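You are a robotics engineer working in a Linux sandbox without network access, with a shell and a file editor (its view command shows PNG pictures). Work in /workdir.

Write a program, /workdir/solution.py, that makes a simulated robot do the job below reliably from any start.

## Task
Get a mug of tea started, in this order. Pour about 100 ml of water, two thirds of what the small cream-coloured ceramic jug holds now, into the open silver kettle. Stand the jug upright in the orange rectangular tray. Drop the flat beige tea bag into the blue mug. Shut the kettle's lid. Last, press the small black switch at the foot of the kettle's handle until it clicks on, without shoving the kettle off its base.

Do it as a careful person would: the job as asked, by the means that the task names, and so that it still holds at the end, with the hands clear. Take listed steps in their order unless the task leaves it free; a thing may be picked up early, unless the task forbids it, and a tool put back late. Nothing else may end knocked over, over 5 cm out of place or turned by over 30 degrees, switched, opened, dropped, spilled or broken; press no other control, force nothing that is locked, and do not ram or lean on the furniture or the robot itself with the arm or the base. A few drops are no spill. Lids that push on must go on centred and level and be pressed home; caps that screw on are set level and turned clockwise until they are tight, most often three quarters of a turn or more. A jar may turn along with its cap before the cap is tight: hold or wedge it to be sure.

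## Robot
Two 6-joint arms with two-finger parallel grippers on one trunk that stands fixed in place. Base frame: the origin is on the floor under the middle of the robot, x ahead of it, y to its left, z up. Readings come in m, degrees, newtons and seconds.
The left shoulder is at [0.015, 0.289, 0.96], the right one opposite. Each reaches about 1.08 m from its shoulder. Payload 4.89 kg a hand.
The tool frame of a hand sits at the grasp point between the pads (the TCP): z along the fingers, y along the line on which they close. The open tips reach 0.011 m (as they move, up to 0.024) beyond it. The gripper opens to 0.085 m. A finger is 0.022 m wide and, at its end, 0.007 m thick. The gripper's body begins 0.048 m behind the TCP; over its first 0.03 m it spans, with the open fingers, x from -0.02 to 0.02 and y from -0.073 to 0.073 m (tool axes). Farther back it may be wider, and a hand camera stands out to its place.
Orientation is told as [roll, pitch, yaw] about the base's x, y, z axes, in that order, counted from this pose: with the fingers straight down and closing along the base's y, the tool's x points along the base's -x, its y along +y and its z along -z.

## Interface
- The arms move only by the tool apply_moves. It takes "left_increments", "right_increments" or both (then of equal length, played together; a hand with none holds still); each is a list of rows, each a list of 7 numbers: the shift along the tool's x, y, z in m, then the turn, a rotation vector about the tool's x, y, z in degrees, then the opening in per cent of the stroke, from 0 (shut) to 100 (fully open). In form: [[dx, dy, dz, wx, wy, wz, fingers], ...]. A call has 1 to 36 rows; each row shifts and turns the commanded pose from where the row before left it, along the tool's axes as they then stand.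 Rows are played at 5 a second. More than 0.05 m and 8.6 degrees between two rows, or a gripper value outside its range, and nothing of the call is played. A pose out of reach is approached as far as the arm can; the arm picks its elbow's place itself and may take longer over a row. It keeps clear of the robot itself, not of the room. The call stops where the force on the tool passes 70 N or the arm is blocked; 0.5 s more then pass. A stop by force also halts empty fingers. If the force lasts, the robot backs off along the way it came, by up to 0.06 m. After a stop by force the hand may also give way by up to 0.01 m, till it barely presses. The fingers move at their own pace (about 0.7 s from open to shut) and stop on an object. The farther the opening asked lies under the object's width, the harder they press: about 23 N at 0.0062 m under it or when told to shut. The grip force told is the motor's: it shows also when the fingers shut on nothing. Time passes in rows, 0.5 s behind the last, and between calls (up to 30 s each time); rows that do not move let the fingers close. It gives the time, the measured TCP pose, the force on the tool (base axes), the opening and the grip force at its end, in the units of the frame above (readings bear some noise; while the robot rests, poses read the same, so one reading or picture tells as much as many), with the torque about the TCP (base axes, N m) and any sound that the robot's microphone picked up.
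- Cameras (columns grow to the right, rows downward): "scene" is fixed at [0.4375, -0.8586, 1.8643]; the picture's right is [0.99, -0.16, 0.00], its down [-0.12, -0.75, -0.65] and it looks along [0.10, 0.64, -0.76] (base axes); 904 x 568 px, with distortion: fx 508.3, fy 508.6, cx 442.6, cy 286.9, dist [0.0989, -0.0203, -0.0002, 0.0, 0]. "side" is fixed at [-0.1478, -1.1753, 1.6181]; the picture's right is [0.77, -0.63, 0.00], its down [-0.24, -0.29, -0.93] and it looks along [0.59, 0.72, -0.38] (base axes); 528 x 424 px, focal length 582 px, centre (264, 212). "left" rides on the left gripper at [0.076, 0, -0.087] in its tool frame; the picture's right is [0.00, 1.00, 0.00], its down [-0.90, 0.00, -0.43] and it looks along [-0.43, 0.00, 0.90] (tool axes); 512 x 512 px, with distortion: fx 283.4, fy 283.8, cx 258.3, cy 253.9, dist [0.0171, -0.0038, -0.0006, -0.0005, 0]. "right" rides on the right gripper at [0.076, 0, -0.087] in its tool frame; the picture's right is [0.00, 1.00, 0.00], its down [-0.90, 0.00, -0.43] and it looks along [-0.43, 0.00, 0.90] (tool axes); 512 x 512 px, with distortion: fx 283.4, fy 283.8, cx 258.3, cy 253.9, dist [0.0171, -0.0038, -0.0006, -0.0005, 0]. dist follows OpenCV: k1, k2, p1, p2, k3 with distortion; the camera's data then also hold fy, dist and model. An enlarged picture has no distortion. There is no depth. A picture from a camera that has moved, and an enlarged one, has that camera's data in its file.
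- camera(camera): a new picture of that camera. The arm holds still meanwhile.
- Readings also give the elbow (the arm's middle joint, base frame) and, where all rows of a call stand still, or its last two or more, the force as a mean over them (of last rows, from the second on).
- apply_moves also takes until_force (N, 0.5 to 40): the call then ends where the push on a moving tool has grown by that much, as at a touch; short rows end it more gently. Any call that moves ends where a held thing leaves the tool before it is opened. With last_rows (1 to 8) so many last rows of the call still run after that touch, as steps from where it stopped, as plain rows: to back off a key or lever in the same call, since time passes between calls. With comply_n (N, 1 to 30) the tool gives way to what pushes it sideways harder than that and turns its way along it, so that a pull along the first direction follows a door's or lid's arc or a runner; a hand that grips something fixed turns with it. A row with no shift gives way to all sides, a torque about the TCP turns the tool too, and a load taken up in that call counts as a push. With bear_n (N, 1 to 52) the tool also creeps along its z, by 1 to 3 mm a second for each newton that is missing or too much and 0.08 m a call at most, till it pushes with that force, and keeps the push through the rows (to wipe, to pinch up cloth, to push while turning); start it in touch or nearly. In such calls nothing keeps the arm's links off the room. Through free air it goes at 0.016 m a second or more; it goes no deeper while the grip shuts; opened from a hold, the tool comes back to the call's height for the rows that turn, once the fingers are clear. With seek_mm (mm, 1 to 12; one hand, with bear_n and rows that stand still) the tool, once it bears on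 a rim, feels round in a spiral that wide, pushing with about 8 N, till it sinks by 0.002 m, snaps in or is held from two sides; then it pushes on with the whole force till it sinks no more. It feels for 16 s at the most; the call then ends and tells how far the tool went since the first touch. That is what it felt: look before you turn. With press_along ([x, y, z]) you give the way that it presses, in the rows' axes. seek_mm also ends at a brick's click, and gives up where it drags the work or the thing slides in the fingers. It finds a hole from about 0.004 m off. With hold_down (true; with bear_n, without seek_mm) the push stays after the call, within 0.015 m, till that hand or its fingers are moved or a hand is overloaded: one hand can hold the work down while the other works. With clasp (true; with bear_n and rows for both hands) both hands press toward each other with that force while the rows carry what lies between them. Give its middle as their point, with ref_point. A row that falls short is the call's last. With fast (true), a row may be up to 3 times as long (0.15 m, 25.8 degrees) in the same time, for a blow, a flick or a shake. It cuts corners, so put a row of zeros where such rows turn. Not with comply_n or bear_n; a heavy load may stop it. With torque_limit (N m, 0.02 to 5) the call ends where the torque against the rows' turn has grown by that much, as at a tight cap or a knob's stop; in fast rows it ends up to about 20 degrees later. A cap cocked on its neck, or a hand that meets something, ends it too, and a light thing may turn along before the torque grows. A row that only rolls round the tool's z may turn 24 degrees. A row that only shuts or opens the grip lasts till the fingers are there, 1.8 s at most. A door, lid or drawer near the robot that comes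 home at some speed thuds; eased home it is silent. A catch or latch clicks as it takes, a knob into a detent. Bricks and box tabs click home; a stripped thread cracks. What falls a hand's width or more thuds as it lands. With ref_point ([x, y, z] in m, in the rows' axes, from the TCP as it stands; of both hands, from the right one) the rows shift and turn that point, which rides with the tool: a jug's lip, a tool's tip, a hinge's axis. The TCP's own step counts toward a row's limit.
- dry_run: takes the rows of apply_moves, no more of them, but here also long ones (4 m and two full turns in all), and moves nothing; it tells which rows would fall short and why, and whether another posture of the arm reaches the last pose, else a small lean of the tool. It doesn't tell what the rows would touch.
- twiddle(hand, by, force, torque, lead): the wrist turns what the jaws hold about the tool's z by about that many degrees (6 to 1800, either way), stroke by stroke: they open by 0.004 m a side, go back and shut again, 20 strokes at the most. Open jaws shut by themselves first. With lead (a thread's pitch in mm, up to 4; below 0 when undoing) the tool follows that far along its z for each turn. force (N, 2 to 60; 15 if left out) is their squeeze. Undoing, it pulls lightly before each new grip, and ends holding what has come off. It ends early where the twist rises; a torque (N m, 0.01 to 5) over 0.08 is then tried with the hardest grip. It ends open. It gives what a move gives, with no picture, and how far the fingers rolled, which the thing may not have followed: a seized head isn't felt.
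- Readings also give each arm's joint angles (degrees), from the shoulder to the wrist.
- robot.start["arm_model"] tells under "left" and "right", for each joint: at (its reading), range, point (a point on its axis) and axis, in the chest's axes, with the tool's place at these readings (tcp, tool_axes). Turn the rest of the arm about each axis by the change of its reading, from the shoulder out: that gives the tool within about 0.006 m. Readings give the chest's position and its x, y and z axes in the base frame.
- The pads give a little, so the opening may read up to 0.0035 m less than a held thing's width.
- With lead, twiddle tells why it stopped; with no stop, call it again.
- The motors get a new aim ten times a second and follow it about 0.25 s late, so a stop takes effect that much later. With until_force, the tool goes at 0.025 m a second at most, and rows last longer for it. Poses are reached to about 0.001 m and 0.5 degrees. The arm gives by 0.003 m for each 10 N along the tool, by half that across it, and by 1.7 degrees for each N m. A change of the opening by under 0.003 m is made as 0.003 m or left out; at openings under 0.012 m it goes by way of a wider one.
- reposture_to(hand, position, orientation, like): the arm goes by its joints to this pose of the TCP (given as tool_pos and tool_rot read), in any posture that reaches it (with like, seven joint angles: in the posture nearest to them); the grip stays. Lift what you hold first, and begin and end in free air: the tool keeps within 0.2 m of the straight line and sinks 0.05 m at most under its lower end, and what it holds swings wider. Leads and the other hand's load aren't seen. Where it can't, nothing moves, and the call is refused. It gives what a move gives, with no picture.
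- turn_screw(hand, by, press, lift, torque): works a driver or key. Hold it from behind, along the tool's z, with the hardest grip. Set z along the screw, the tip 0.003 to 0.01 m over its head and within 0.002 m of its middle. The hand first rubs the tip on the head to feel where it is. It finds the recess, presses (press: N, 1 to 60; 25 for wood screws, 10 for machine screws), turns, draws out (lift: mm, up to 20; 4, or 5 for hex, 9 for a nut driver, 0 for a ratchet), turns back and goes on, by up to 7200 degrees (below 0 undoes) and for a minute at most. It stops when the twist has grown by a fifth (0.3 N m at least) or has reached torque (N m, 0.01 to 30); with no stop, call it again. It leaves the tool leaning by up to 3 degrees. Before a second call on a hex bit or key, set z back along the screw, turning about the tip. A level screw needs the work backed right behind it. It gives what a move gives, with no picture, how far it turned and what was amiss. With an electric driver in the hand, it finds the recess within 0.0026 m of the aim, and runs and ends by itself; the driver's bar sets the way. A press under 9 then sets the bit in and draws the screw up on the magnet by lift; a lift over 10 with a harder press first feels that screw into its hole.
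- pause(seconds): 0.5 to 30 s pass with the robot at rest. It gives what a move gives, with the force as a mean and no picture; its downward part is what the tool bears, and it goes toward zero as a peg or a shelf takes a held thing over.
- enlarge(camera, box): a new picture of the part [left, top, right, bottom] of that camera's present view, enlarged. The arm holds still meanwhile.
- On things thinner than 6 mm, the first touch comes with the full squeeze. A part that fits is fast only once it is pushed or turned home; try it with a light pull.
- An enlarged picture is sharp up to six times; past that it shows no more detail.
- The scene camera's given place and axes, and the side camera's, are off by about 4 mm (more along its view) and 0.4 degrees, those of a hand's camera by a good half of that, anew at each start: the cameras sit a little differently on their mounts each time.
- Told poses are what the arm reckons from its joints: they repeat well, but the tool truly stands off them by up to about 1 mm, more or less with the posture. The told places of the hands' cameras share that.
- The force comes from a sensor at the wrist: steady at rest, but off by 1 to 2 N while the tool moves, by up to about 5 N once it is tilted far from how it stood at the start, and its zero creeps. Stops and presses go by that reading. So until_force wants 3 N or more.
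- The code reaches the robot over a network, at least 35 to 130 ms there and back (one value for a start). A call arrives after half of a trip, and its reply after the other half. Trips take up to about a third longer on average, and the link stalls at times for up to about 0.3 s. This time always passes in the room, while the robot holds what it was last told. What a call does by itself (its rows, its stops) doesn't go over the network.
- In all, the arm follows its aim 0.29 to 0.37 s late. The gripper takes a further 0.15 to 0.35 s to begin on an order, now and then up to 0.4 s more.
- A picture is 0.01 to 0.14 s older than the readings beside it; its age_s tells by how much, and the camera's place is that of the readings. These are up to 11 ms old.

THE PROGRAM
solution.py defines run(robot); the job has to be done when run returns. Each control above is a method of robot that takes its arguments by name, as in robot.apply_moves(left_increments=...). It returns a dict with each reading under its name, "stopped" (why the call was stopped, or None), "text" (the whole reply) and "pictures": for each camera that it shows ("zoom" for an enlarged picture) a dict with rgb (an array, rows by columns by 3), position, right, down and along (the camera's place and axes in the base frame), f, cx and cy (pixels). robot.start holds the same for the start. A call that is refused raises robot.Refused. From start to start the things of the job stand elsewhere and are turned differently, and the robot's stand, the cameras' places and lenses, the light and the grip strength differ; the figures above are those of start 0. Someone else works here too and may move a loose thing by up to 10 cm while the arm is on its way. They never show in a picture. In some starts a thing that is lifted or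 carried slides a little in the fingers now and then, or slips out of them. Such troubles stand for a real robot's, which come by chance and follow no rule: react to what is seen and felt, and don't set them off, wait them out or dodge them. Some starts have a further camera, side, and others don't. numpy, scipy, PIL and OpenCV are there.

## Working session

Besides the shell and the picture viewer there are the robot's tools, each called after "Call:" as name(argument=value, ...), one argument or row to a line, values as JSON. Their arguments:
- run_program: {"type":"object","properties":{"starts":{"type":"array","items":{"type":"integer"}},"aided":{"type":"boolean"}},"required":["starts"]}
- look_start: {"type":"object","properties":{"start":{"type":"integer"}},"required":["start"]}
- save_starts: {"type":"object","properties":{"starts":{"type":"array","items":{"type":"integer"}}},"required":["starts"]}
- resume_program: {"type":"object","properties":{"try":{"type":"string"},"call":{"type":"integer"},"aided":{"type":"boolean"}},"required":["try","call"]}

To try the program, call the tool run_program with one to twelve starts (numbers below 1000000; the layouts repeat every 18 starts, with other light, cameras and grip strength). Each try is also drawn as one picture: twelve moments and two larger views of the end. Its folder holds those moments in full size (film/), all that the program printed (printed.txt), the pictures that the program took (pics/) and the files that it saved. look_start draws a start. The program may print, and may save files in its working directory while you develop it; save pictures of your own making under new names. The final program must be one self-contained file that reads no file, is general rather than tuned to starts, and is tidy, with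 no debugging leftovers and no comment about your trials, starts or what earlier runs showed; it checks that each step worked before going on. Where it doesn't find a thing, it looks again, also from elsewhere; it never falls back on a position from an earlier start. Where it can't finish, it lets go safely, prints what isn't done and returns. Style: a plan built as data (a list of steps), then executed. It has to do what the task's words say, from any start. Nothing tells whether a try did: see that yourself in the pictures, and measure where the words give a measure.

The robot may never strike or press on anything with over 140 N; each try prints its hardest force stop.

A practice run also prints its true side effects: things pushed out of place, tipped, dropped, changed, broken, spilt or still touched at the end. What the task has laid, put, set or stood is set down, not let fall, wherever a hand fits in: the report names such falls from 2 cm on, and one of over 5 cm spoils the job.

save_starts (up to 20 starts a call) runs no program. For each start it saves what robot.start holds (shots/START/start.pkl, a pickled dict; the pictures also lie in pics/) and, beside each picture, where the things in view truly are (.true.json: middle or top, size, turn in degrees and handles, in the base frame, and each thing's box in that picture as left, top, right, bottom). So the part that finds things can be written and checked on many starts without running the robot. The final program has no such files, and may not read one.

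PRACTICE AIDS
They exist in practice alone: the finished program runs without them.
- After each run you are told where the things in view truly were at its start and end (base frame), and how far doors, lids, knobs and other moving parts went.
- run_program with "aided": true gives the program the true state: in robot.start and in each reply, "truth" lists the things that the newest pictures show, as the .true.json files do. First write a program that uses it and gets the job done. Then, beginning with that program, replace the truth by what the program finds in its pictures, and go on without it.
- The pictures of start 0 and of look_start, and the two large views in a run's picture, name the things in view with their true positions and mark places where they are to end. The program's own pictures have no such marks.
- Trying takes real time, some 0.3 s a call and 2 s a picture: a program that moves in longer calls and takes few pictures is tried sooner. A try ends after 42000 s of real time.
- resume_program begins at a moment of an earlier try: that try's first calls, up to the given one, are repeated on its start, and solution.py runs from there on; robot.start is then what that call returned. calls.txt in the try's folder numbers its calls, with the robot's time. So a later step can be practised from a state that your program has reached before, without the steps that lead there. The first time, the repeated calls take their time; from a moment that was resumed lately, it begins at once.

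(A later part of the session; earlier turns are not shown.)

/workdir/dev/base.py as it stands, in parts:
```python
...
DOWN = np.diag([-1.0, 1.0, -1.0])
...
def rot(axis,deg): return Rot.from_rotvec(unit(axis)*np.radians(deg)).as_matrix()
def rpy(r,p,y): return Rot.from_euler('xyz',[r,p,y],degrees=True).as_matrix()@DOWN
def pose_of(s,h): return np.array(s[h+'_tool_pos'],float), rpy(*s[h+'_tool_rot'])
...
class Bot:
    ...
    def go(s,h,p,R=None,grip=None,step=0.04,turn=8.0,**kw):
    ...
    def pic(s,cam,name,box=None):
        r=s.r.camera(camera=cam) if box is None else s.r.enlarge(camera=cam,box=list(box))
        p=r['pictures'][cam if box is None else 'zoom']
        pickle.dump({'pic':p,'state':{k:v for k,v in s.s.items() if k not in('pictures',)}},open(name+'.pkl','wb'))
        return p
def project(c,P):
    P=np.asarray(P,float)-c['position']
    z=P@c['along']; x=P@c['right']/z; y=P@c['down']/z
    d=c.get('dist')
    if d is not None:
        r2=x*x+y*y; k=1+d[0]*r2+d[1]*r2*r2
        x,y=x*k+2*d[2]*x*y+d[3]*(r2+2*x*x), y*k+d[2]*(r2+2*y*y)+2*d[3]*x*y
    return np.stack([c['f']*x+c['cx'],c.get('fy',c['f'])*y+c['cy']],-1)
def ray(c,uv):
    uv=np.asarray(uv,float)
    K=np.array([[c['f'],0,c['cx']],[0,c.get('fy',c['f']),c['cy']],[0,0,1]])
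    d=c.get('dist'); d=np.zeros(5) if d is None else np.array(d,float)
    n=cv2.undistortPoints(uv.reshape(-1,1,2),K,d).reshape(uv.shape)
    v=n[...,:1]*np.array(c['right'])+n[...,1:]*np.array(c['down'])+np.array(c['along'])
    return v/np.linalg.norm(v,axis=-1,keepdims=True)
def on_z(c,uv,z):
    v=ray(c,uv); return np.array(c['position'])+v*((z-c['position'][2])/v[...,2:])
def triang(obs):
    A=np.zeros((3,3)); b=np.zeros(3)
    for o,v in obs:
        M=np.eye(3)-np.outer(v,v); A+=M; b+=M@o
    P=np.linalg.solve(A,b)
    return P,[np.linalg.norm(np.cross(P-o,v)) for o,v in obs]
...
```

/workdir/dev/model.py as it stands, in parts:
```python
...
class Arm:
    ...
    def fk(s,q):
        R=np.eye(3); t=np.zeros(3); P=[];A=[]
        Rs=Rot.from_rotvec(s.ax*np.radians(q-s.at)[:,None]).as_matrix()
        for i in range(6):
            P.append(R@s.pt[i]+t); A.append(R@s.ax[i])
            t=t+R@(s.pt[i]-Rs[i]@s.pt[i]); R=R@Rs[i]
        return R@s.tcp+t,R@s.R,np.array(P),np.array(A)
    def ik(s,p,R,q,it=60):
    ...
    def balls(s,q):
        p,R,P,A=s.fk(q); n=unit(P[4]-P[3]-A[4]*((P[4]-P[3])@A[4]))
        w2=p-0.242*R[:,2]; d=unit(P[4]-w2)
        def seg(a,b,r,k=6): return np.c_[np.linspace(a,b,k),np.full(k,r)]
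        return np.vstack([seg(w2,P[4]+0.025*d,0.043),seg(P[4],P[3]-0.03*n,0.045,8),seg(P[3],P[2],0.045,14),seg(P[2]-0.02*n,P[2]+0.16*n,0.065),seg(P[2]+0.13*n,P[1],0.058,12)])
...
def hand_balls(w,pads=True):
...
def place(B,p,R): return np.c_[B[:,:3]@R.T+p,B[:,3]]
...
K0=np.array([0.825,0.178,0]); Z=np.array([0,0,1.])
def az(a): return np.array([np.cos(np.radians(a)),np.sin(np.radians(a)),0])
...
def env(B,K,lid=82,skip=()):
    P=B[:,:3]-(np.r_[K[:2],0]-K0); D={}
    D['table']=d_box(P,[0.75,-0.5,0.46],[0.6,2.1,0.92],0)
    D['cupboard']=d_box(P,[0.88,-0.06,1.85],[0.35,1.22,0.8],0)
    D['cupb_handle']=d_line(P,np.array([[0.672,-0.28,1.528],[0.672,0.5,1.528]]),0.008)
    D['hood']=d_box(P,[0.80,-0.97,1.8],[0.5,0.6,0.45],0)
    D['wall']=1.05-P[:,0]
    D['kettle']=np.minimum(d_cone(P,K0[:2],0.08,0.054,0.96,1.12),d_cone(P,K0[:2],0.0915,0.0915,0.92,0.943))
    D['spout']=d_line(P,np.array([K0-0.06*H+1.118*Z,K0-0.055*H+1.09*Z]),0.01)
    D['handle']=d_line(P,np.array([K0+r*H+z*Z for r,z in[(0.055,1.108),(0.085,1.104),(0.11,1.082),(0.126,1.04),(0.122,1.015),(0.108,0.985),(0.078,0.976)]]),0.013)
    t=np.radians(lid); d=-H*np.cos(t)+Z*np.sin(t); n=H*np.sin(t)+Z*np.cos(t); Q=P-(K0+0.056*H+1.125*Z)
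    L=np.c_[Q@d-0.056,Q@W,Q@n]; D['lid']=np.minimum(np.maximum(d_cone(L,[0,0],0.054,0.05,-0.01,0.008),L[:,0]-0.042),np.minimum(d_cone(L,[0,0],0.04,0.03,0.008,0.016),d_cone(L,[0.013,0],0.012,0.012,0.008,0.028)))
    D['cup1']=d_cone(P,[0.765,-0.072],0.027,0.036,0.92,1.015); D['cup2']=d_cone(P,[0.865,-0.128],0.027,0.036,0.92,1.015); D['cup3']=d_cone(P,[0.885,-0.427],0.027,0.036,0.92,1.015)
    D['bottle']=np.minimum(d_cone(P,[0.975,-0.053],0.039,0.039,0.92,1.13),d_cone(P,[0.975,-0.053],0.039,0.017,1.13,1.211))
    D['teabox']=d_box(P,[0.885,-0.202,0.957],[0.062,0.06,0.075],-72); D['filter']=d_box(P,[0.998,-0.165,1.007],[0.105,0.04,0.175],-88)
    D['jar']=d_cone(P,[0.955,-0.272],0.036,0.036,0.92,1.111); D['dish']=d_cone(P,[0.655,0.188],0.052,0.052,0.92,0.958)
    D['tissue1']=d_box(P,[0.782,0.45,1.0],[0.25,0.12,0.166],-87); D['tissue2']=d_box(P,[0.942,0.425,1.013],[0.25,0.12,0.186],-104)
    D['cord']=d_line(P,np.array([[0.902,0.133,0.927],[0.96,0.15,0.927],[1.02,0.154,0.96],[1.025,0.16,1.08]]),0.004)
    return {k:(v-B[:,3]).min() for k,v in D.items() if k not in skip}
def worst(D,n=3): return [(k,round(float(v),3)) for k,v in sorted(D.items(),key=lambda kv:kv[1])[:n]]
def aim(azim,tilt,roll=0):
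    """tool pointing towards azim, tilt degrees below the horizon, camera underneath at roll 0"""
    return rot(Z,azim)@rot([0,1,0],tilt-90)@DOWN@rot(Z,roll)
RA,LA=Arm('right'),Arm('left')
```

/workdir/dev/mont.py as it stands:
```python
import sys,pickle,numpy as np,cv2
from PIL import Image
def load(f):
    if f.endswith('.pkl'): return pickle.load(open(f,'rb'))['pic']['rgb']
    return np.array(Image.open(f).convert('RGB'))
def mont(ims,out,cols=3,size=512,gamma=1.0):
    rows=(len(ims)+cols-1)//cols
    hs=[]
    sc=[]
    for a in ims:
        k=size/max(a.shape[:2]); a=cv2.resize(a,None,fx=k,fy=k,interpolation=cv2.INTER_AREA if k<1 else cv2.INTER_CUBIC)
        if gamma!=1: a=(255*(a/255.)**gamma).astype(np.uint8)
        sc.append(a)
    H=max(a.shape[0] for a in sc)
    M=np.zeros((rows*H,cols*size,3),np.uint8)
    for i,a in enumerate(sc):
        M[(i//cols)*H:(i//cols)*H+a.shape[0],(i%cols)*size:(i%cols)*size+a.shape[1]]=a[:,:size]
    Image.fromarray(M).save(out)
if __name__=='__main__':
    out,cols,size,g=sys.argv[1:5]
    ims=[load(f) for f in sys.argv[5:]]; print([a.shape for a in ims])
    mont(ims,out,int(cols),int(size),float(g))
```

```bash
cd /workdir/dev; cat > t4b.py <<'E'
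from model import *
HB=hand_balls(0.0)
S=az(-54)
res=[]
for a in range(30,131,10):
  for tilt in range(15,81,10):
    for roll in range(-180,180,30):
        R=aim(a,tilt,roll); B=place(HB,np.zeros(3),R)
        tipm=B[:,:3]@R[:,2]>0.012; low=B[tipm][np.argmin(B[tipm][:,2]-B[tipm][:,3])]
        tipc=R[:,2]*0.021
        p=K0+0.116*S+0.958*Z-np.r_[tipc[:2],low[2]-low[3]]
        D=env(place(HB,p,R),K0)
        res.append((min(D.values()),a,tilt,roll,worst(D),p,R))
res.sort(key=lambda r:-r[0])
for r in res[:25]:
    q,e=RA.ik(r[5],r[6],[30,40,50,130,90,np.clip(-r[3],-170,170)])
    print(*r[1:5],q,e)
E
python3 t4b.py
```

```text
130 75 90 [('handle', 0.012), ('kettle', 0.013), ('bottle', 0.035)] [ 12.295 112.      2.    -66.     64.413 -19.028] 0.9717382685384574
120 75 90 [('handle', 0.01), ('kettle', 0.013), ('bottle', 0.034)] [ 12.677 112.      2.    -66.     65.238  -8.42 ] 0.9842170247090338
100 65 90 [('bottle', 0.009), ('handle', 0.012), ('kettle', 0.025)] [16.512 86.653  2.    57.671 64.905  7.975] 0.32752106326358404
90 65 90 [('handle', 0.008), ('bottle', 0.021), ('kettle', 0.024)] [16.777 84.546  2.    70.014 65.927 18.946] 0.15080729439751672
90 55 90 [('bottle', 0.006), ('handle', 0.009), ('kettle', 0.025)] [14.439 77.687  2.    83.785 56.216 17.614] 0.06354992817084622
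80 45 120 [('handle', 0.006), ('bottle', 0.008), ('kettle', 0.027)] [  12.951   60.739   36.713  118.551   49.495 -175.   ] 0.6507091425409072
80 35 120 [('bottle', 0.005), ('handle', 0.009), ('cup2', 0.024)] [  11.075   60.181   44.397  131.621   40.155 -175.   ] 0.6349496598266042
80 35 90 [('handle', 0.005), ('bottle', 0.007), ('cup2', 0.022)] [ 11.048  60.304  44.61  132.071  40.131  33.856] 2.4969394996988128e-06
80 35 -30 [('handle', 0.005), ('bottle', 0.006), ('cup2', 0.025)] [ 11.052  60.09   44.431 131.69   40.132 -86.135] 9.713387817271766e-05
110 75 90 [('handle', 0.004), ('kettle', 0.013), ('bottle', 0.035)] [ 17.792  24.708 135.288 -66.     71.68    0.631] 0.9116604982719557
130 75 -90 [('handle', 0.004), ('kettle', 0.013), ('bottle', 0.035)] [ 12.302 112.      2.    -66.     64.431 160.978] 0.9717791136718789
80 45 90 [('handle', 0.004), ('bottle', 0.008), ('kettle', 0.024)] [ 12.898  60.748  37.151 119.185  49.326  30.87 ] 0.00017851259981230386
80 55 90 [('handle', 0.004), ('bottle', 0.014), ('kettle', 0.025)] [ 15.034  64.563  24.236 105.3    58.67   29.687] 0.0001153714649933136
80 35 150 [('handle', 0.003), ('bottle', 0.019), ('cup2', 0.025)] [  11.057   60.095   44.528  131.933   40.076 -175.   ] 0.47659965065843607
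90 55 -90 [('handle', 0.003), ('bottle', 0.006), ('kettle', 0.025)] [ 14.273  77.321   2.     84.439  55.419 175.   ] 0.11443102168009839
70 35 120 [('handle', 0.002), ('bottle', 0.025), ('kettle', 0.027)] [  12.232   57.285   52.509  147.174   46.085 -175.   ] 0.5615425069927132
70 25 -30 [('handle', 0.002), ('cup2', 0.003), ('cup1', 0.008)] [ 10.825  60.066  54.952 162.719  38.889 -65.311] 7.230755955512288e-07
70 25 150 [('handle', 0.002), ('cup2', 0.003), ('cup1', 0.008)] [  10.827   60.104   54.98   162.919   38.85  -175.   ] 0.3675964351894434
90 35 -180 [('handle', 0.002), ('bottle', 0.004), ('cup2', 0.027)] [ 10.367  65.029  31.672 111.117  36.308 107.687] 6.876122527774782e-06
90 35 0 [('handle', 0.002), ('bottle', 0.004), ('cup2', 0.027)] [ 10.37   65.052  31.614 111.088  36.309 -72.306] 1.2713687343075299e-05
100 75 90 [('handle', 0.002), ('kettle', 0.014), ('table', 0.038)] [ 18.098  61.508 103.67  -66.     71.977   7.413] 0.7489067825239278
80 65 90 [('handle', 0.002), ('kettle', 0.024), ('bottle', 0.026)] [17.311 78.324  2.    82.404 67.878 29.848] 0.10922013622819339
70 25 120 [('cup2', 0.001), ('handle', 0.005), ('cup1', 0.007)] [  10.824   60.216   54.986  163.039   38.815 -175.   ] 0.5246894336944963
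70 25 90 [('cup2', -0.001), ('handle', 0.004), ('cup1', 0.006)] [ 10.82   60.374  55.035 163.106  38.885  54.685] 2.9754262619695747e-06
120 75 -120 [('handle', -0.001), ('kettle', 0.017), ('bottle', 0.034)] [ 12.81  112.      2.    -66.     65.976 141.102] 0.9833237353992922
```

```bash
cd /workdir/dev; cat > t4c.py <<'E'
from model import *
from scipy.optimize import minimize
import sys
S=az(-54); SW=az(36)
rng=np.random.default_rng(int(sys.argv[1]))
HBs={w:hand_balls(w) for w in (0,0.02,0.04,0.06,0.085)}
def pose(x,w):
    a,tilt,roll,r,l=x; HB=HBs[w]
    R=aim(a,tilt,roll); B=place(HB,np.zeros(3),R)
    zt=HB[:,2].max(); tip=B[HB[:,2]>zt-0.001]; lo=tip[:,2]-tip[:,3]; wt=np.exp(-(lo-lo.min())/0.0007); c=wt@tip[:,:3]/wt.sum()
    p=K0+r*S+l*SW+0.955*Z-np.r_[c[:2],lo.min()]
    return p,R
def ev(x,w,K,full=False):
    x=np.array(x); xc=x.copy(); xc[3]=np.clip(x[3],0.108,0.119); xc[4]=np.clip(x[4],-0.005,0.005)
    p,R=pose(xc,w); D=env(place(HBs[w],p,R),K0)
    q,e=RA.ik(p+np.r_[K,0]-K0,R,[20,50,60,130,60,0],it=25) if False else ikfree(p+np.r_[K,0]-K0,R)
    for k,v in env(RA.balls(q),K).items(): D[k]=min(D[k],v)
    sc=min(D.values())-3*max(e-3e-4,0)-0.0005*max(0,18-q[2])-np.abs(x-xc).sum()
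    return (sc,worst(D),q,e,xc) if full else -sc
RA.rng[5]=[-400,400]
def ikfree(p,R):
    q0=np.array([15,55,55,135,50,0.]); R1=RA.fk(q0)[1]; M=R1.T@R; q0[5]+=np.degrees(np.arctan2(M[1,0]-M[0,1],M[0,0]+M[1,1]))
    return RA.ik(p,R,q0,it=20)
K=(0.875,0.228)
for w in HBs:
    c=[]
    for i in range(400):
        x=[rng.uniform(30,110),rng.uniform(15,65),rng.uniform(-180,180),0.117,0.003]; c.append((ev(x,w,K),x))
    c.sort(key=lambda t:t[0])
    for _,x in c[:5]:
        r=minimize(ev,x,args=(w,K),method='Nelder-Mead',options=dict(maxfev=200,initial_simplex=np.vstack([x,x+np.diag([6,6,15,-0.003,-0.003])])))
        sc,wo,q,e,xc=ev(r.x,w,K,True); print(w,xc,round(sc,4),wo,q.round(),flush=True)
E
export OMP_NUM_THREADS=1; time python3 t4c.py 1
```

```text
0 [ 76.803  31.007 111.821   0.119  -0.001] 0.0064 [('handle', 0.006), ('cup1', 0.006), ('cup2', 0.011)] [ 13.  76.  18. 130.  40.  66.]
0 [77.263 30.46  96.414  0.119 -0.001] 0.0065 [('handle', 0.007), ('cup1', 0.007), ('cup2', 0.007)] [ 13.  77.  17. 130.  39.  50.]
0 [ 76.245  29.254 147.866   0.119  -0.004] 0.0066 [('cup1', 0.007), ('handle', 0.007), ('cup2', 0.007)] [ 13.  76.  19. 134.  39. 104.]
0 [ 76.643  29.037 132.706   0.119  -0.002] 0.006 [('handle', 0.006), ('cup1', 0.006), ('cup2', 0.006)] [ 13.  76.  18. 133.  39.  88.]
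0 [ 76.692  29.341 -33.84    0.119  -0.004] 0.0066 [('handle', 0.007), ('cup2', 0.007), ('cup1', 0.007)] [ 13.  76.  18. 133.  39. -78.]
0.02 [ 76.878  27.439 111.611   0.119  -0.005] 0.0072 [('cup1', 0.007), ('handle', 0.007), ('cup2', 0.008)] [ 13.  77.  18. 135.  37.  68.]
0.02 [ 76.895  27.486 111.352   0.119  -0.005] 0.0075 [('cup1', 0.008), ('handle', 0.008), ('cup2', 0.008)] [ 13.  77.  18. 135.  37.  68.]
0.02 [ 73.596  27.447 -31.348   0.119  -0.005] 0.0055 [('handle', 0.005), ('cup1', 0.005), ('cup2', 0.005)] [ 13.  77.  18. 138.  39. -71.]
0.02 [ 76.418  27.1   117.203   0.119  -0.003] 0.0057 [('cup1', 0.006), ('handle', 0.007), ('cup2', 0.007)] [ 13.  77.  17. 135.  37.  75.]
0.02 [ 76.575  30.86  107.594   0.119  -0.002] 0.0045 [('handle', 0.007), ('cup1', 0.007), ('bottle', 0.013)] [ 14.  78.  13. 128.  40.  62.]
0.04 [ 75.14   23.68  104.091   0.119  -0.005] 0.0057 [('cup2', 0.006), ('cup1', 0.006), ('handle', 0.006)] [ 13.  78.  18. 142.  36.  67.]
0.04 [ 69.679  24.342 -37.75    0.119  -0.004] 0.0034 [('cup1', 0.003), ('handle', 0.003), ('cup2', 0.004)] [ 13.  78.  18. 147.  41. -70.]
0.04 [ 63.3    32.951 -73.295   0.119  -0.004] -0.0023 [('handle', -0.002), ('cup1', -0.002), ('bottle', -0.002)] [  16.   71.   27.  144.   52. -104.]
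0.04 [ 73.287  31.333 105.927   0.119  -0.005] 0.0038 [('handle', 0.005), ('cup1', 0.005), ('bottle', 0.018)] [ 14.  76.  16. 132.  43.  65.]
0.04 [ 66.974  20.552 -55.795   0.119  -0.005] 0.0006 [('cup2', 0.001), ('cup1', 0.001), ('bottle', 0.001)] [ 13.  76.  26. 159.  41. -81.]
0.06 [83.691 23.816  3.365  0.114  0.002] -0.0046 [('handle', -0.005), ('kettle', -0.005), ('cup2', -0.005)] [ 13.  75.  23. 135.  30. -46.]
0.06 [77.252 19.373 26.487  0.119 -0.005] -0.0039 [('handle', -0.004), ('cup2', -0.004), ('cup1', -0.003)] [ 13.  75.  28. 154.  32.  -8.]
0.06 [ 65.198  33.978 107.637   0.119  -0.005] -0.0023 [('handle', -0.002), ('cup1', -0.002), ('kettle', 0.021)] [ 16.  75.  17. 136.  51.  75.]
0.06 [ 65.173  33.986 107.582   0.119  -0.005] -0.0023 [('handle', -0.002), ('cup1', -0.002), ('kettle', 0.021)] [ 16.  75.  17. 136.  51.  75.]
0.06 [ 31.98   39.864 175.258   0.116   0.005] -0.0088 [('handle', -0.009), ('cup1', 0.006), ('kettle', 0.013)] [ 21.  68.  31. 149.  82. 168.]
0.085 [90.386 27.852  2.462  0.119 -0.001] 0.0022 [('handle', 0.002), ('cup2', 0.002), ('table', 0.008)] [ 13.  75.  18. 116.  30. -62.]
0.085 [91.747 27.709  5.943  0.119 -0.005] 0.003 [('cup2', 0.003), ('handle', 0.003), ('table', 0.01)] [ 13.  75.  18. 113.  30. -61.]
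0.085 [25.065 39.607 -2.028  0.115 -0.001] -0.0097 [('handle', -0.01), ('cup1', 0.004), ('kettle', 0.008)] [ 22.  67.  34. 151.  87.  -4.]
0.085 [ 30.984  43.299 177.675   0.119  -0.003] -0.0099 [('handle', -0.01), ('bottle', 0.005), ('cup1', 0.011)] [ 20.  69.  29. 144.  82. 170.]
0.085 [87.392 26.798  2.286  0.119 -0.001] 0.0013 [('cup2', 0.001), ('handle', 0.001), ('table', 0.006)] [ 13.  73.  24. 126.  31. -55.]
real	0m51.545s
user	0m50.682s
sys	0m0.086s
```

```bash
cd /workdir; cat > dev/x3.py <<'E'
def aim(azim,tilt,roll=0):
    return rot([0,0,1],azim)@rot([0,1,0],tilt-90)@DOWN@rot([0,0,1],roll)
def run(robot):
    b=Bot(robot)
    b.go('left',[0.3,0.45,1.33])
    b.go('right',[0.60,-0.15,1.15],aim(0,80))
    b.pic('right','cal0');b.pic('right','cal0_l',[90,270,190,370]); b.pic('right','cal0_r',[330,270,430,370])
    b.go('right',[0.56,0.03,1.10],aim(0,90)); b.pic('right','bagA',[176,176,336,336])
    b.go('right',[0.55,0.03,1.10],aim(90,90)); b.pic('right','bagB',[176,176,336,336])
    b.go('right',[0.60,-0.05,1.2],aim(40,50))
    b.go('right',[0.72,-0.05,1.14],aim(50,40)); b.pic('right','k1'); 
    c=b.pic('right','k1b'); u,v=project(c,[0.86,0.07,1.0]); b.pic('right','k1z',[int(u-90),int(v-90),int(u+90),int(v+90)])
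    b.go('right',[0.84,-0.04,1.10],aim(75,35)); c=b.pic('right','k2'); u,v=project(c,[0.86,0.07,1.0]); b.pic('right','k2z',[int(u-110),int(v-110),int(u+110),int(v+110)])
    b.go('right',[0.865,-0.02,1.11],aim(80,38,-40)); c=b.pic('right','k3'); u,v=project(c,[0.87,0.07,0.98]); b.pic('right','k3z',[int(u-100),int(v-100),int(u+100),int(v+100)])
    b.go('right',[0.72,-0.05,1.16],aim(50,40))
    b.go('right',[0.66,0.04,1.05],aim(12,40)); c=b.pic('right','k4'); u,v=project(c,[0.85,0.08,1.03]); b.pic('right','k4z',[int(u-120),int(v-120),int(u+120),int(v+120)])
    b.go('right',[0.6,0.0,1.2],aim(12,40))
E
cat dev/base.py dev/x3.py > solution.py; cd dev; cat > t5.py <<'E'
from model import *
HB=hand_balls(0.085); q=[20,20,60,100,90,0]
for p,R in [([0.72,-0.05,1.14],aim(50,40)),([0.84,-0.04,1.10],aim(75,35)),([0.865,-0.02,1.11],aim(80,38,-40)),([0.66,0.04,1.05],aim(12,40))]:
    q,e=RA.ik(np.array(p),R,q); print(q,e,worst(env(np.vstack([place(HB,p,R),RA.balls(q)]),K0)))
E
python3 t5.py
```

```text
[  9.661  17.778  92.587 152.624  60.27  -28.628] 0.00013723438267435533 [('cup1', 0.111), ('cup2', 0.138), ('cupboard', 0.142)]
[  4.247  39.296  64.371 128.885  39.335 -58.669] 8.890383721572821e-05 [('bottle', 0.037), ('cup2', 0.058), ('cup1', 0.072)]
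[   5.736   45.652   48.849  113.647   40.663 -105.412] 1.3370755050007493e-06 [('bottle', 0.022), ('filter', 0.063), ('cup1', 0.07)]
[ 32.156  25.46   97.394 171.069 105.298  13.275] 1.6254269882528364e-06 [('cup1', 0.078), ('dish', 0.092), ('table', 0.112)]
```

Call:
run_program(
  starts=[12],
)

```text
start 12: the program ran to its end; ended at 25 s after 25 calls; force stops 0; side effects: none; picture: runs/004_start12/film.png
truly, at the start (base frame, m): milk jug middle [0.603, -0.11, 0.971], turned -90.0 degrees; kettle middle [0.831, 0.149, 1.031], turned -78.0 degrees; parts tray middle [0.59, -0.33, 0.94], turned 0.0 degrees; tea bag middle [0.55, 0.03, 0.924]; mug middle [0.58, 0.351, 0.966], turned -90.0 degrees; kettle lid middle [0.836, 0.13, 1.177], turned to 82.0 degrees (shut 0.0, open 82.0); kettle switch middle [0.89, 0.088, 0.958], turned to -0.0 degrees (shut 0.0, open 14.0)
truly, at the end (base frame, m): milk jug middle [0.603, -0.11, 0.971], turned -90.0 degrees; kettle middle [0.831, 0.149, 1.031], turned -78.0 degrees; parts tray middle [0.59, -0.33, 0.94], turned 0.0 degrees; tea bag middle [0.55, 0.03, 0.924]; mug middle [0.58, 0.351, 0.966], turned -90.0 degrees; kettle lid middle [0.836, 0.13, 1.177], turned to 82.0 degrees (shut 0.0, open 82.0); kettle switch middle [0.89, 0.088, 0.958], turned to -0.0 degrees (shut 0.0, open 14.0); plastic cup middle [0.765, -0.072, 0.968], turned -90.0 degrees; sugar dish middle [0.655, 0.188, 0.939], turned -90.0 degrees; plastic cup middle [0.865, -0.128, 0.968], turned -90.0 degrees; lid middle [0.975, -0.053, 1.203], turned -80.0 degrees; kettle base middle [0.825, 0.178, 0.931], turned -78.0 degrees; juice bottle middle [0.975, -0.053, 1.064], turned -80.0 degrees; teaspoon middle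 [0.749, -0.296, 0.923], turned -28.0 degrees; tea box middle [0.885, -0.202, 0.957], turned -72.0 degrees
truly, parts that move: kettle lid turns from 0 (shut) to 82 (open) degrees: 82 at the start, 82 to 82 on the way, 82 at the end; kettle switch turns from 0 (shut) to 14 (open) degrees: -0 at the start, -0 to -0 on the way, -0 at the end; cutlery drawer slides from 0 (shut) to 420 (open) mm: 0 at the start, 0 to 0 on the way, 0 at the end
left at [0.2998 0.4492 1.3297] err [-0.0002 -0.0008 -0.0003] 0.22 [-40.9, -29.3, 0.0, 81.3, 51.9, 89.8, -41.0] [-0.6, -0.3, -0.6] 0.0851 t 2.2
right at [ 0.5996 -0.1499  1.1502] err [-0.0004  0.0001  0.0002] 0.1 [14.8, 8.1, 0.0, 83.2, 100.9, 92.5, 14.5] [0.4, -0.2, -0.1] 0.0851 t 4.6
right at [0.5602 0.0305 1.0991] err [ 0.0002  0.0005 -0.0009] 0.14 [30.5, 23.2, 0.0, 68.2, 91.4, 90.1, 30.6] [-0.2, -0.1, 0.0] 0.0851 t 6.9
right at [0.5505 0.0292 1.1004] err [ 0.0005 -0.0008  0.0004] 0.35 [30.8, 22.0, 0.0, 69.6, 91.6, 89.7, -59.5] [0.2, -0.2, -0.1] 0.0851 t 10.2
right at [ 0.5993 -0.05    1.2009] err [-0.0007  0.      0.0009] 0.2 [17.3, 2.0, 0.0, 96.8, 136.5, 75.8, -17.8] [1.0, -1.6, 0.2] 0.0851 t 12.7
right at [ 0.7201 -0.0497  1.1395] err [ 0.0001  0.0003 -0.0005] 0.12 [9.7, 17.8, 0.0, 92.5, 152.5, 60.3, -28.7] [0.6, -2.0, 0.9] 0.0851 t 14.3
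right at [ 0.8396 -0.0401  1.1005] err [-0.0004 -0.0001  0.0005] 0.25 [4.2, 39.3, 0.0, 64.4, 128.6, 39.2, -58.7] [-1.6, -1.5, 0.7] 0.0851 t 16.3
right at [ 0.8651 -0.0194  1.1097] err [ 0.0001  0.0006 -0.0003] 0.44 [5.8, 45.6, 0.0, 49.2, 114.3, 40.7, -105.4] [-1.2, -2.0, 0.2] 0.0851 t 18.6
right at [ 0.7202 -0.0505  1.1607] err [ 0.0002 -0.0005  0.0007] 0.21 [9.6, 16.9, 0.0, 90.7, 150.0, 60.1, -28.5] [0.7, -1.8, 0.9] 0.0851 t 21.2
right at [0.66   0.0399 1.0502] err [ 0.     -0.0001  0.0002] 0.2 [32.1, 25.4, 0.0, 97.3, 170.8, 105.3, 13.3] [3.7, -2.2, 0.6] 0.0851 t 23.2
right at [6.0020e-01 5.0000e-04 1.2005e+00] err [0.0002 0.0005 0.0005] 0.22 [31.9, 8.2, 0.0, 96.3, 152.5, 105.1, 13.1] [3.8, -2.5, -0.1] 0.0851 t 25.2
```

```bash
cd /workdir/runs/004_start12; python3 ../../dev/mont.py ../../view/a.png 3 512 0.55 cal0_l.pkl cal0_r.pkl k1z.pkl k2z.pkl k3z.pkl k4z.pkl
```

```text
[(512, 512, 3), (512, 512, 3), (512, 512, 3), (512, 512, 3), (512, 512, 3), (512, 512, 3)]
```

View /workdir/view/a.png

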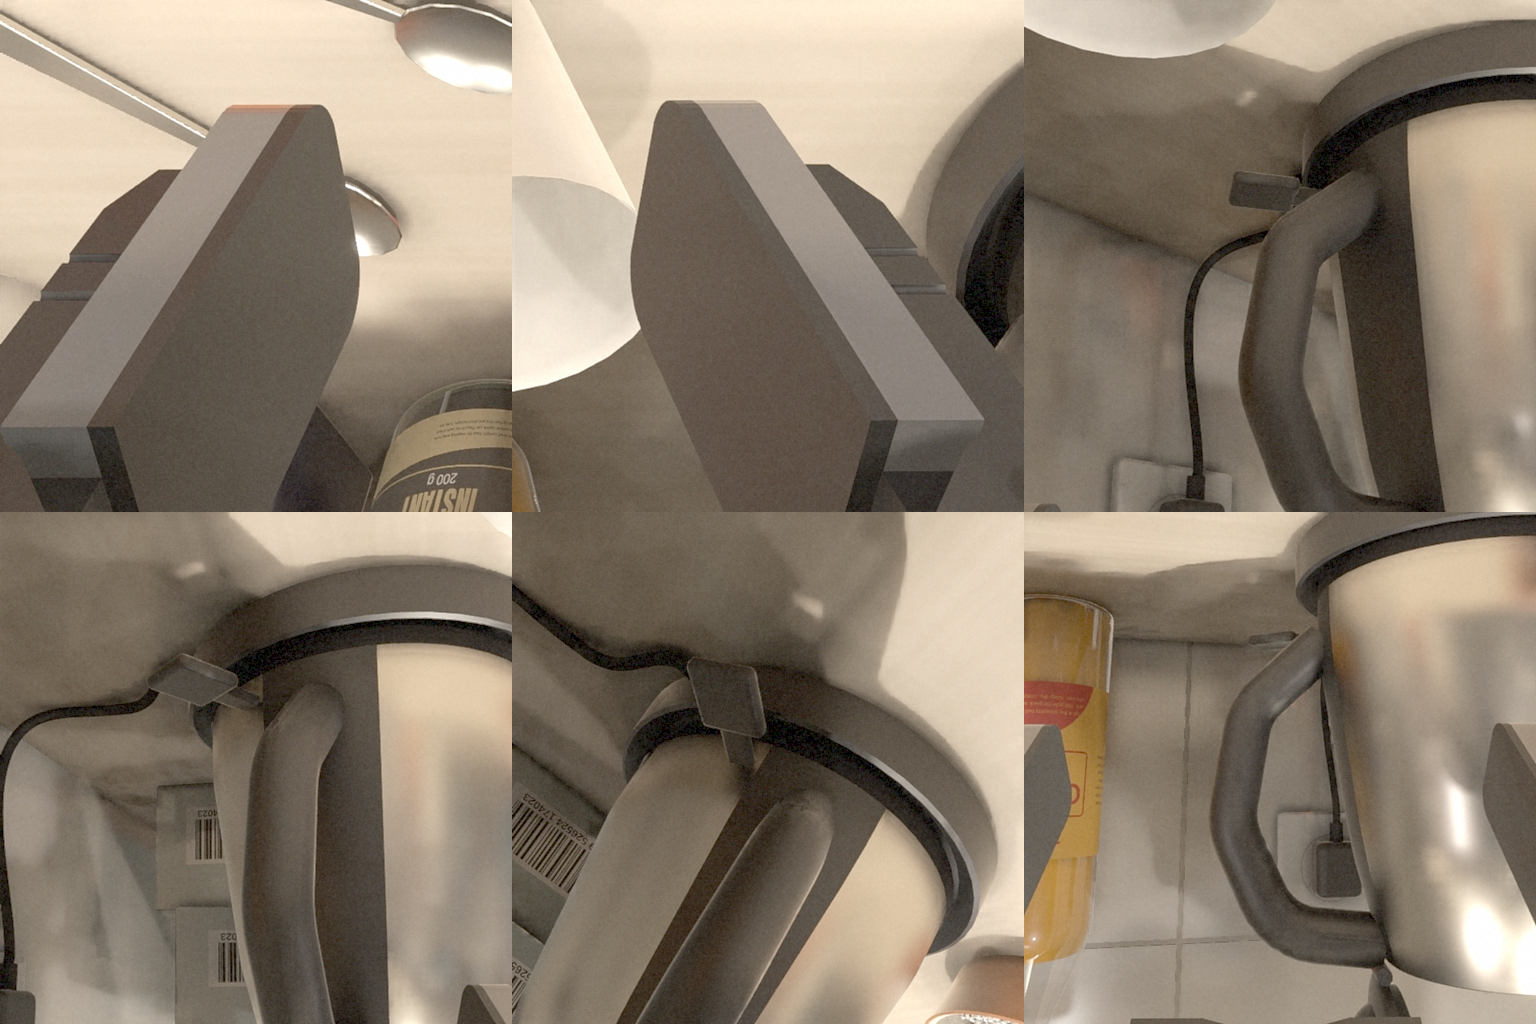

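```bash
cd /workdir/dev; cat > t6.py <<'E'
from model import *
from scipy.optimize import least_squares
from mont import mont
np.set_printoptions(precision=4)
L=lambda n,r='004_start12':pickle.load(open(f'/workdir/runs/{r}/{n}.pkl','rb'))
def fix(d,x):
    c=dict(d['pic']); R=rpy(*d['state']['right_tool_rot']); Q=R@Rot.from_rotvec(np.radians(x[3:6])).as_matrix()@R.T
    c['position']=c['position']+R@x[:3]
    for k in('right','down','along'): c[k]=Q@c[k]
    return c
def corners(d):
    im=d['pic']['rgb'].astype(np.float32); y=cv2.GaussianBlur((im[...,1]-im[...,2])/im[...,1],(0,0),1.5)
    t=(y>(np.percentile(y,50)+np.percentile(y,97))/2).astype(np.uint8)
    n,lab,st,ce=cv2.connectedComponentsWithStats(t); i=1+np.argmax(st[1:,4]); return np.argwhere(lab==i)[:,::-1].astype(float)
if __name__=='__main__':
    for n in('bagA','bagB'):
        d=L(n); P=on_z(d['pic'],corners(d),0.925); print(n,cv2.minAreaRect((P[:,:2]*1000).astype(np.float32)))
    for n,pts in(('cal0_l',[(230,105),(318,104),(359,270),(3,428),(113,427)]),('cal0_r',[(757-512,101),(672-512,100),(630-512,262),(981-512,421),(872-512,421)])):
        d=L(n); p,R=pose_of(d['state'],'right'); c=d['pic']; o=(c['position']-p)@R
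        for uv in pts:
            v=ray(c,uv)@R; t=(0.011-o[0])/v[0]; t2=(np.sign(v[1])*0.0425-o[1])/v[1]; print(n,uv,o+t*v,o+t2*v)
    sw={'k1z':[(1234-1024,171),(1299-1024,177),(1293-1024,210),(1229-1024,205)],'k2z':[(182,654-512),(237,676-512),(203,707-512),(150,682-512)],'k3z':[(755-512,668-512),(768-512,738-512),(702-512,726-512),(688-512,658-512)]}
    S=az(-54);SW=az(36)
    for i in range(4):
        P,e=triang([(L(n)['pic']['position'],ray(L(n)['pic'],sw[n][i])) for n in sw]); print(np.array([(P-K0)@S,(P-K0)@SW,P[2]]),np.array(e))
    c=L('k4z')['pic']
    for uv in[(1322,625),(1248,685),(1222,745),(1211,825),(1235,905),(1283,950),(1385,966),(1322,667),(1272,720),(1258,830),(1275,880),(1305,908),(1375,912)]:
        v=ray(c,(uv[0]-1024,uv[1]-512)); t=(K0-c['position'])@W/(v@W); P=c['position']+t*v-K0; print(uv,np.array([P@H,P[2]]))
    c=L('k2z')['pic']
    for uv in[(243,880),(316,880),(256,760),(321,770),(258,1010),(329,1010)]:
        v=ray(c,(uv[0],uv[1]-512)); t=((K0-c['position'])@H+0.122)/(v@H); P=c['position']+t*v-K0; print(uv,np.array([P@W,P[2]]))
E
python3 t6.py
```

```text
bagA ((630.0789794921875, -6.9349212646484375), (96.27709197998047, 109.11068725585938), 82.68621063232422)
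bagB ((623.5797729492188, 156.61563110351562), (59.643428802490234, 40.63494873046875), 82.92015075683594)
cal0_l (230, 105) [ 0.011  -0.0511  0.0155] [ 0.0218 -0.0425 -0.0012]
cal0_l (318, 104) [ 0.011  -0.0439  0.0156] [ 0.013  -0.0425  0.0125]
cal0_l (359, 270) [ 0.011  -0.034  -0.0053] [-0.0049 -0.0425  0.0142]
cal0_l (3, 428) [ 0.011  -0.0509 -0.0198] [ 0.0217 -0.0425 -0.0305]
cal0_l (113, 427) [ 0.011  -0.0443 -0.0198] [ 0.0137 -0.0425 -0.0225]
cal0_r (245, 101) [0.011  0.0506 0.0156] [ 0.0216  0.0425 -0.0008]
cal0_r (160, 100) [0.011  0.0437 0.0158] [0.0129 0.0425 0.0129]
cal0_r (118, 262) [ 0.011   0.0341 -0.0047] [-0.0053  0.0425  0.0154]
cal0_r (469, 421) [ 0.011   0.0507 -0.0196] [ 0.0217  0.0425 -0.0303]
cal0_r (360, 421) [ 0.011   0.0442 -0.0195] [ 0.0135  0.0425 -0.0221]
[ 0.1249 -0.0093  0.9508] [0.0013 0.0011 0.0011]
[ 0.0964 -0.0104  0.9515] [0.0021 0.0006 0.0024]
[0.0942 0.0177 0.9529] [0.002  0.0008 0.0014]
[0.1245 0.0161 0.9526] [0.0009 0.002  0.0013]
(1322, 625) [0.0791 0.9551]
(1248, 685) [0.1176 0.9871]
(1222, 745) [0.1301 1.0175]
(1211, 825) [0.1345 1.0558]
(1235, 905) [0.1223 1.0918]
(1283, 950) [0.0998 1.111 ]
(1385, 966) [0.0532 1.1177]
(1322, 667) [0.0795 0.9777]
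(1272, 720) [0.1052 1.0051]
(1258, 830) [0.1118 1.0582]
(1275, 880) [0.1036 1.0808]
(1305, 908) [0.0895 1.0931]
(1375, 912) [0.0569 1.0948]
(243, 880) [0.0136 1.0431]
(316, 880) [-0.0123  1.0455]
(256, 760) [0.0084 1.0015]
(321, 770) [-0.0149  1.0092]
(258, 1010) [0.0085 1.0863]
(329, 1010) [-0.0155  1.0864]
```

```bash
cd /workdir/dev; python3 - <<'E'
s=open('model.py').read()
s=s.replace("[(0.055,1.108),(0.085,1.104),(0.11,1.082),(0.126,1.04),(0.122,1.015),(0.108,0.985),(0.078,0.976)]]),0.013)","[(0.055,1.108),(0.095,1.104),(0.114,1.088),(0.125,1.057),(0.122,1.02),(0.112,0.998),(0.079,0.969)]]),0.012)")
open('model.py','w').write(s)
s=open('t4c.py').read()
s=s.replace("np.clip(x[3],0.108,0.119)","np.clip(x[3],0.106,0.118)").replace("np.clip(x[4],-0.005,0.005)","np.clip(x[4],-0.006,0.006)")
s=s.replace("K=(0.875,0.228)\nfor w in HBs:","for K,w in [(K,w) for K in eval(sys.argv[2]) for w in (0,0.02,0.085)]:").replace("print(w,xc","print(K,w,xc").replace("c[:5]","c[:3]").replace("rng.uniform(30,110)","rng.uniform(10,110)")
open('t4c.py','w').write(s)
E
export OMP_NUM_THREADS=1; python3 t4c.py 1 "[(0.875,0.228),(0.925,0.178)]" > /tmp/a.txt & python3 t4c.py 2 "[(0.825,0.128),(0.925,0.078)]" >/tmp/b.txt; wait; cat /tmp/a.txt /tmp/b.txt
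```

```text
(0.875, 0.228) 0 [77.386 31.45  92.176  0.118 -0.005] 0.0087 [('cup2', 0.009), ('handle', 0.009), ('cup1', 0.01)] [ 13.  76.  18. 129.  40.  45.]
(0.875, 0.228) 0 [ 78.1    30.284 117.286   0.118  -0.004] 0.0083 [('handle', 0.008), ('cup2', 0.008), ('cup1', 0.009)] [ 13.  76.  18. 130.  39.  70.]
(0.875, 0.228) 0 [78.253 30.57  92.573  0.115 -0.005] 0.0066 [('cup2', 0.007), ('handle', 0.007), ('cup1', 0.008)] [ 13.  76.  17. 129.  39.  45.]
(0.875, 0.228) 0.02 [ 71.14   34.639 107.738   0.118  -0.   ] 0.0048 [('handle', 0.005), ('cup1', 0.005), ('kettle', 0.02)] [ 15.  74.  18. 131.  47.  67.]
(0.875, 0.228) 0.02 [ 77.918  28.368 113.186   0.118  -0.006] 0.0079 [('cup1', 0.009), ('handle', 0.009), ('cup2', 0.01)] [ 13.  77.  16. 131.  37.  68.]
(0.875, 0.228) 0.02 [75.45  27.399 84.555  0.118 -0.004] 0.0052 [('cup1', 0.006), ('handle', 0.006), ('cup2', 0.007)] [ 13.  77.  17. 136.  38.  43.]
(0.875, 0.228) 0.085 [24.914 39.354 -1.413  0.118 -0.001] -0.0087 [('handle', -0.009), ('cup1', 0.003), ('kettle', 0.006)] [ 22.  67.  34. 152.  88.  -3.]
(0.875, 0.228) 0.085 [ 16.155  36.484 173.248   0.116   0.001] -0.009 [('handle', -0.009), ('cup1', 0.001), ('kettle', 0.004)] [ 24.  68.  35. 156.  96. 178.]
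(0.875, 0.228) 0.085 [  82.582   23.796 -178.075    0.118    0.   ] -0.0022 [('cup1', -0.002), ('kettle', -0.002), ('cup2', -0.002)] [ 14.  73.  29. 141.  31. 136.]
(0.925, 0.178) 0 [66.033 32.074 98.47   0.118 -0.006] -0.0008 [('handle', -0.001), ('cup1', -0.001), ('kettle', 0.02)] [ 11.  76.  18. 137.  46.  61.]
(0.925, 0.178) 0 [ 65.636  32.402 113.196   0.118  -0.006] -0.0007 [('cup1', -0.001), ('handle', -0.001), ('kettle', 0.021)] [ 11.  76.  18. 136.  47.  76.]
(0.925, 0.178) 0 [ 64.482  32.383 132.04    0.118  -0.006] -0.0016 [('handle', -0.002), ('cup1', -0.002), ('kettle', 0.023)] [ 11.  76.  18. 137.  47.  96.]
(0.925, 0.178) 0.02 [19.895 25.702 49.209  0.117  0.003] -0.0082 [('handle', -0.008), ('kettle', -0.004), ('table', 0.011)] [ 22.  72.  33. 169.  92.  50.]
(0.925, 0.178) 0.02 [30.879 27.917 31.265  0.114  0.002] -0.0079 [('handle', -0.008), ('kettle', -0.007), ('cup1', 0.017)] [ 19.  70.  35. 167.  80.  26.]
(0.925, 0.178) 0.02 [36.447 38.778 26.837  0.116  0.002] -0.0091 [('handle', -0.009), ('kettle', -0.005), ('cup1', 0.018)] [ 18.  71.  26. 146.  76.  15.]
(0.925, 0.178) 0.085 [ 16.503  36.275 173.449   0.116   0.002] -0.009 [('handle', -0.009), ('kettle', 0.004), ('cup1', 0.005)] [ 19.  72.  25. 151.  92. 175.]
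(0.925, 0.178) 0.085 [ 14.649  32.945 174.444   0.118   0.004] -0.0091 [('handle', -0.009), ('cup1', 0.003), ('kettle', 0.003)] [ 20.  73.  27. 157.  94. 177.]
(0.925, 0.178) 0.085 [ 26.817  23.489 121.242   0.117   0.004] -0.0113 [('handle', -0.011), ('kettle', -0.009), ('cup1', -0.007)] [ 19.  76.  21. 164.  82. 118.]
(0.825, 0.128) 0 [82.946 54.45  82.847  0.118  0.006] 0.0119 [('handle', 0.012), ('bottle', 0.012), ('kettle', 0.024)] [ 12.  63.  27. 103.  57.  15.]
(0.825, 0.128) 0 [83.303 54.619 83.537  0.118  0.005] 0.0119 [('handle', 0.012), ('bottle', 0.012), ('kettle', 0.024)] [ 12.  63.  26. 102.  57.  16.]
(0.825, 0.128) 0 [79.404 33.459 97.801  0.118  0.002] 0.01 [('handle', 0.01), ('bottle', 0.01), ('cup1', 0.013)] [  8.  57.  52. 134.  38.  39.]
(0.825, 0.128) 0.02 [ 79.537  39.347 102.492   0.117   0.006] 0.0111 [('handle', 0.011), ('bottle', 0.011), ('kettle', 0.02)] [  9.  58.  46. 126.  43.  42.]
(0.825, 0.128) 0.02 [ 79.073  38.185 103.54    0.118   0.005] 0.0111 [('handle', 0.011), ('bottle', 0.011), ('kettle', 0.02)] [  9.  57.  47. 128.  42.  44.]
(0.825, 0.128) 0.02 [ 82.217  43.486 102.909   0.118   0.002] 0.0104 [('handle', 0.01), ('bottle', 0.01), ('kettle', 0.019)] [ 10.  58.  41. 117.  46.  38.]
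(0.825, 0.128) 0.085 [85.198 30.039 93.215  0.115  0.005] 0.0116 [('handle', 0.012), ('bottle', 0.012), ('kettle', 0.012)] [  9.  62.  39. 123.  33.  29.]
(0.825, 0.128) 0.085 [85.008 32.69  92.208  0.118  0.003] 0.0117 [('bottle', 0.012), ('handle', 0.012), ('kettle', 0.012)] [  9.  62.  38. 121.  35.  27.]
(0.825, 0.128) 0.085 [85.851 33.249 95.908  0.118  0.001] 0.0111 [('handle', 0.011), ('bottle', 0.011), ('kettle', 0.013)] [  9.  62.  38. 119.  36.  29.]
(0.925, 0.078) 0 [ 76.518  31.447 132.309   0.118   0.001] 0.0081 [('handle', 0.008), ('cup1', 0.008), ('cup2', 0.015)] [  4.  74.  18. 118.  35.  73.]
(0.925, 0.078) 0 [ 76.196  32.623 112.631   0.118   0.003] 0.009 [('handle', 0.009), ('cup1', 0.009), ('bottle', 0.014)] [  4.  74.  18. 117.  37.  53.]
(0.925, 0.078) 0 [ 77.681  31.249 112.938   0.118   0.001] 0.0094 [('handle', 0.009), ('cup1', 0.009), ('cup2', 0.012)] [  3.  74.  18. 116.  35.  51.]
(0.925, 0.078) 0.02 [ 78.595  28.383 112.896   0.118  -0.005] 0.0098 [('cup2', 0.01), ('handle', 0.01), ('cup1', 0.01)] [  3.  75.  18. 117.  32.  51.]
(0.925, 0.078) 0.02 [ 73.166  33.528 106.01    0.118   0.005] 0.008 [('handle', 0.008), ('cup1', 0.008), ('bottle', 0.016)] [  5.  74.  18. 120.  39.  51.]
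(0.925, 0.078) 0.02 [ 78.504  28.381 113.39    0.118  -0.005] 0.01 [('cup2', 0.01), ('handle', 0.01), ('cup1', 0.01)] [  3.  75.  18. 117.  32.  52.]
(0.925, 0.078) 0.085 [64.326 32.651 92.053  0.118  0.001] -0.0031 [('handle', -0.003), ('cup1', -0.003), ('kettle', 0.021)] [  7.  74.  18. 132.  45.  52.]
(0.925, 0.078) 0.085 [ 57.449  34.031 -88.771   0.118   0.003] -0.0078 [('handle', -0.008), ('cup1', -0.003), ('bottle', 0.002)] [   8.   71.   23.  138.   51. -122.]
(0.925, 0.078) 0.085 [ 41.831  32.336 -51.766   0.117   0.   ] -0.009 [('handle', -0.009), ('cup1', -0.007), ('kettle', 0.021)] [  9.  68.  33. 154.  63. -71.]
```

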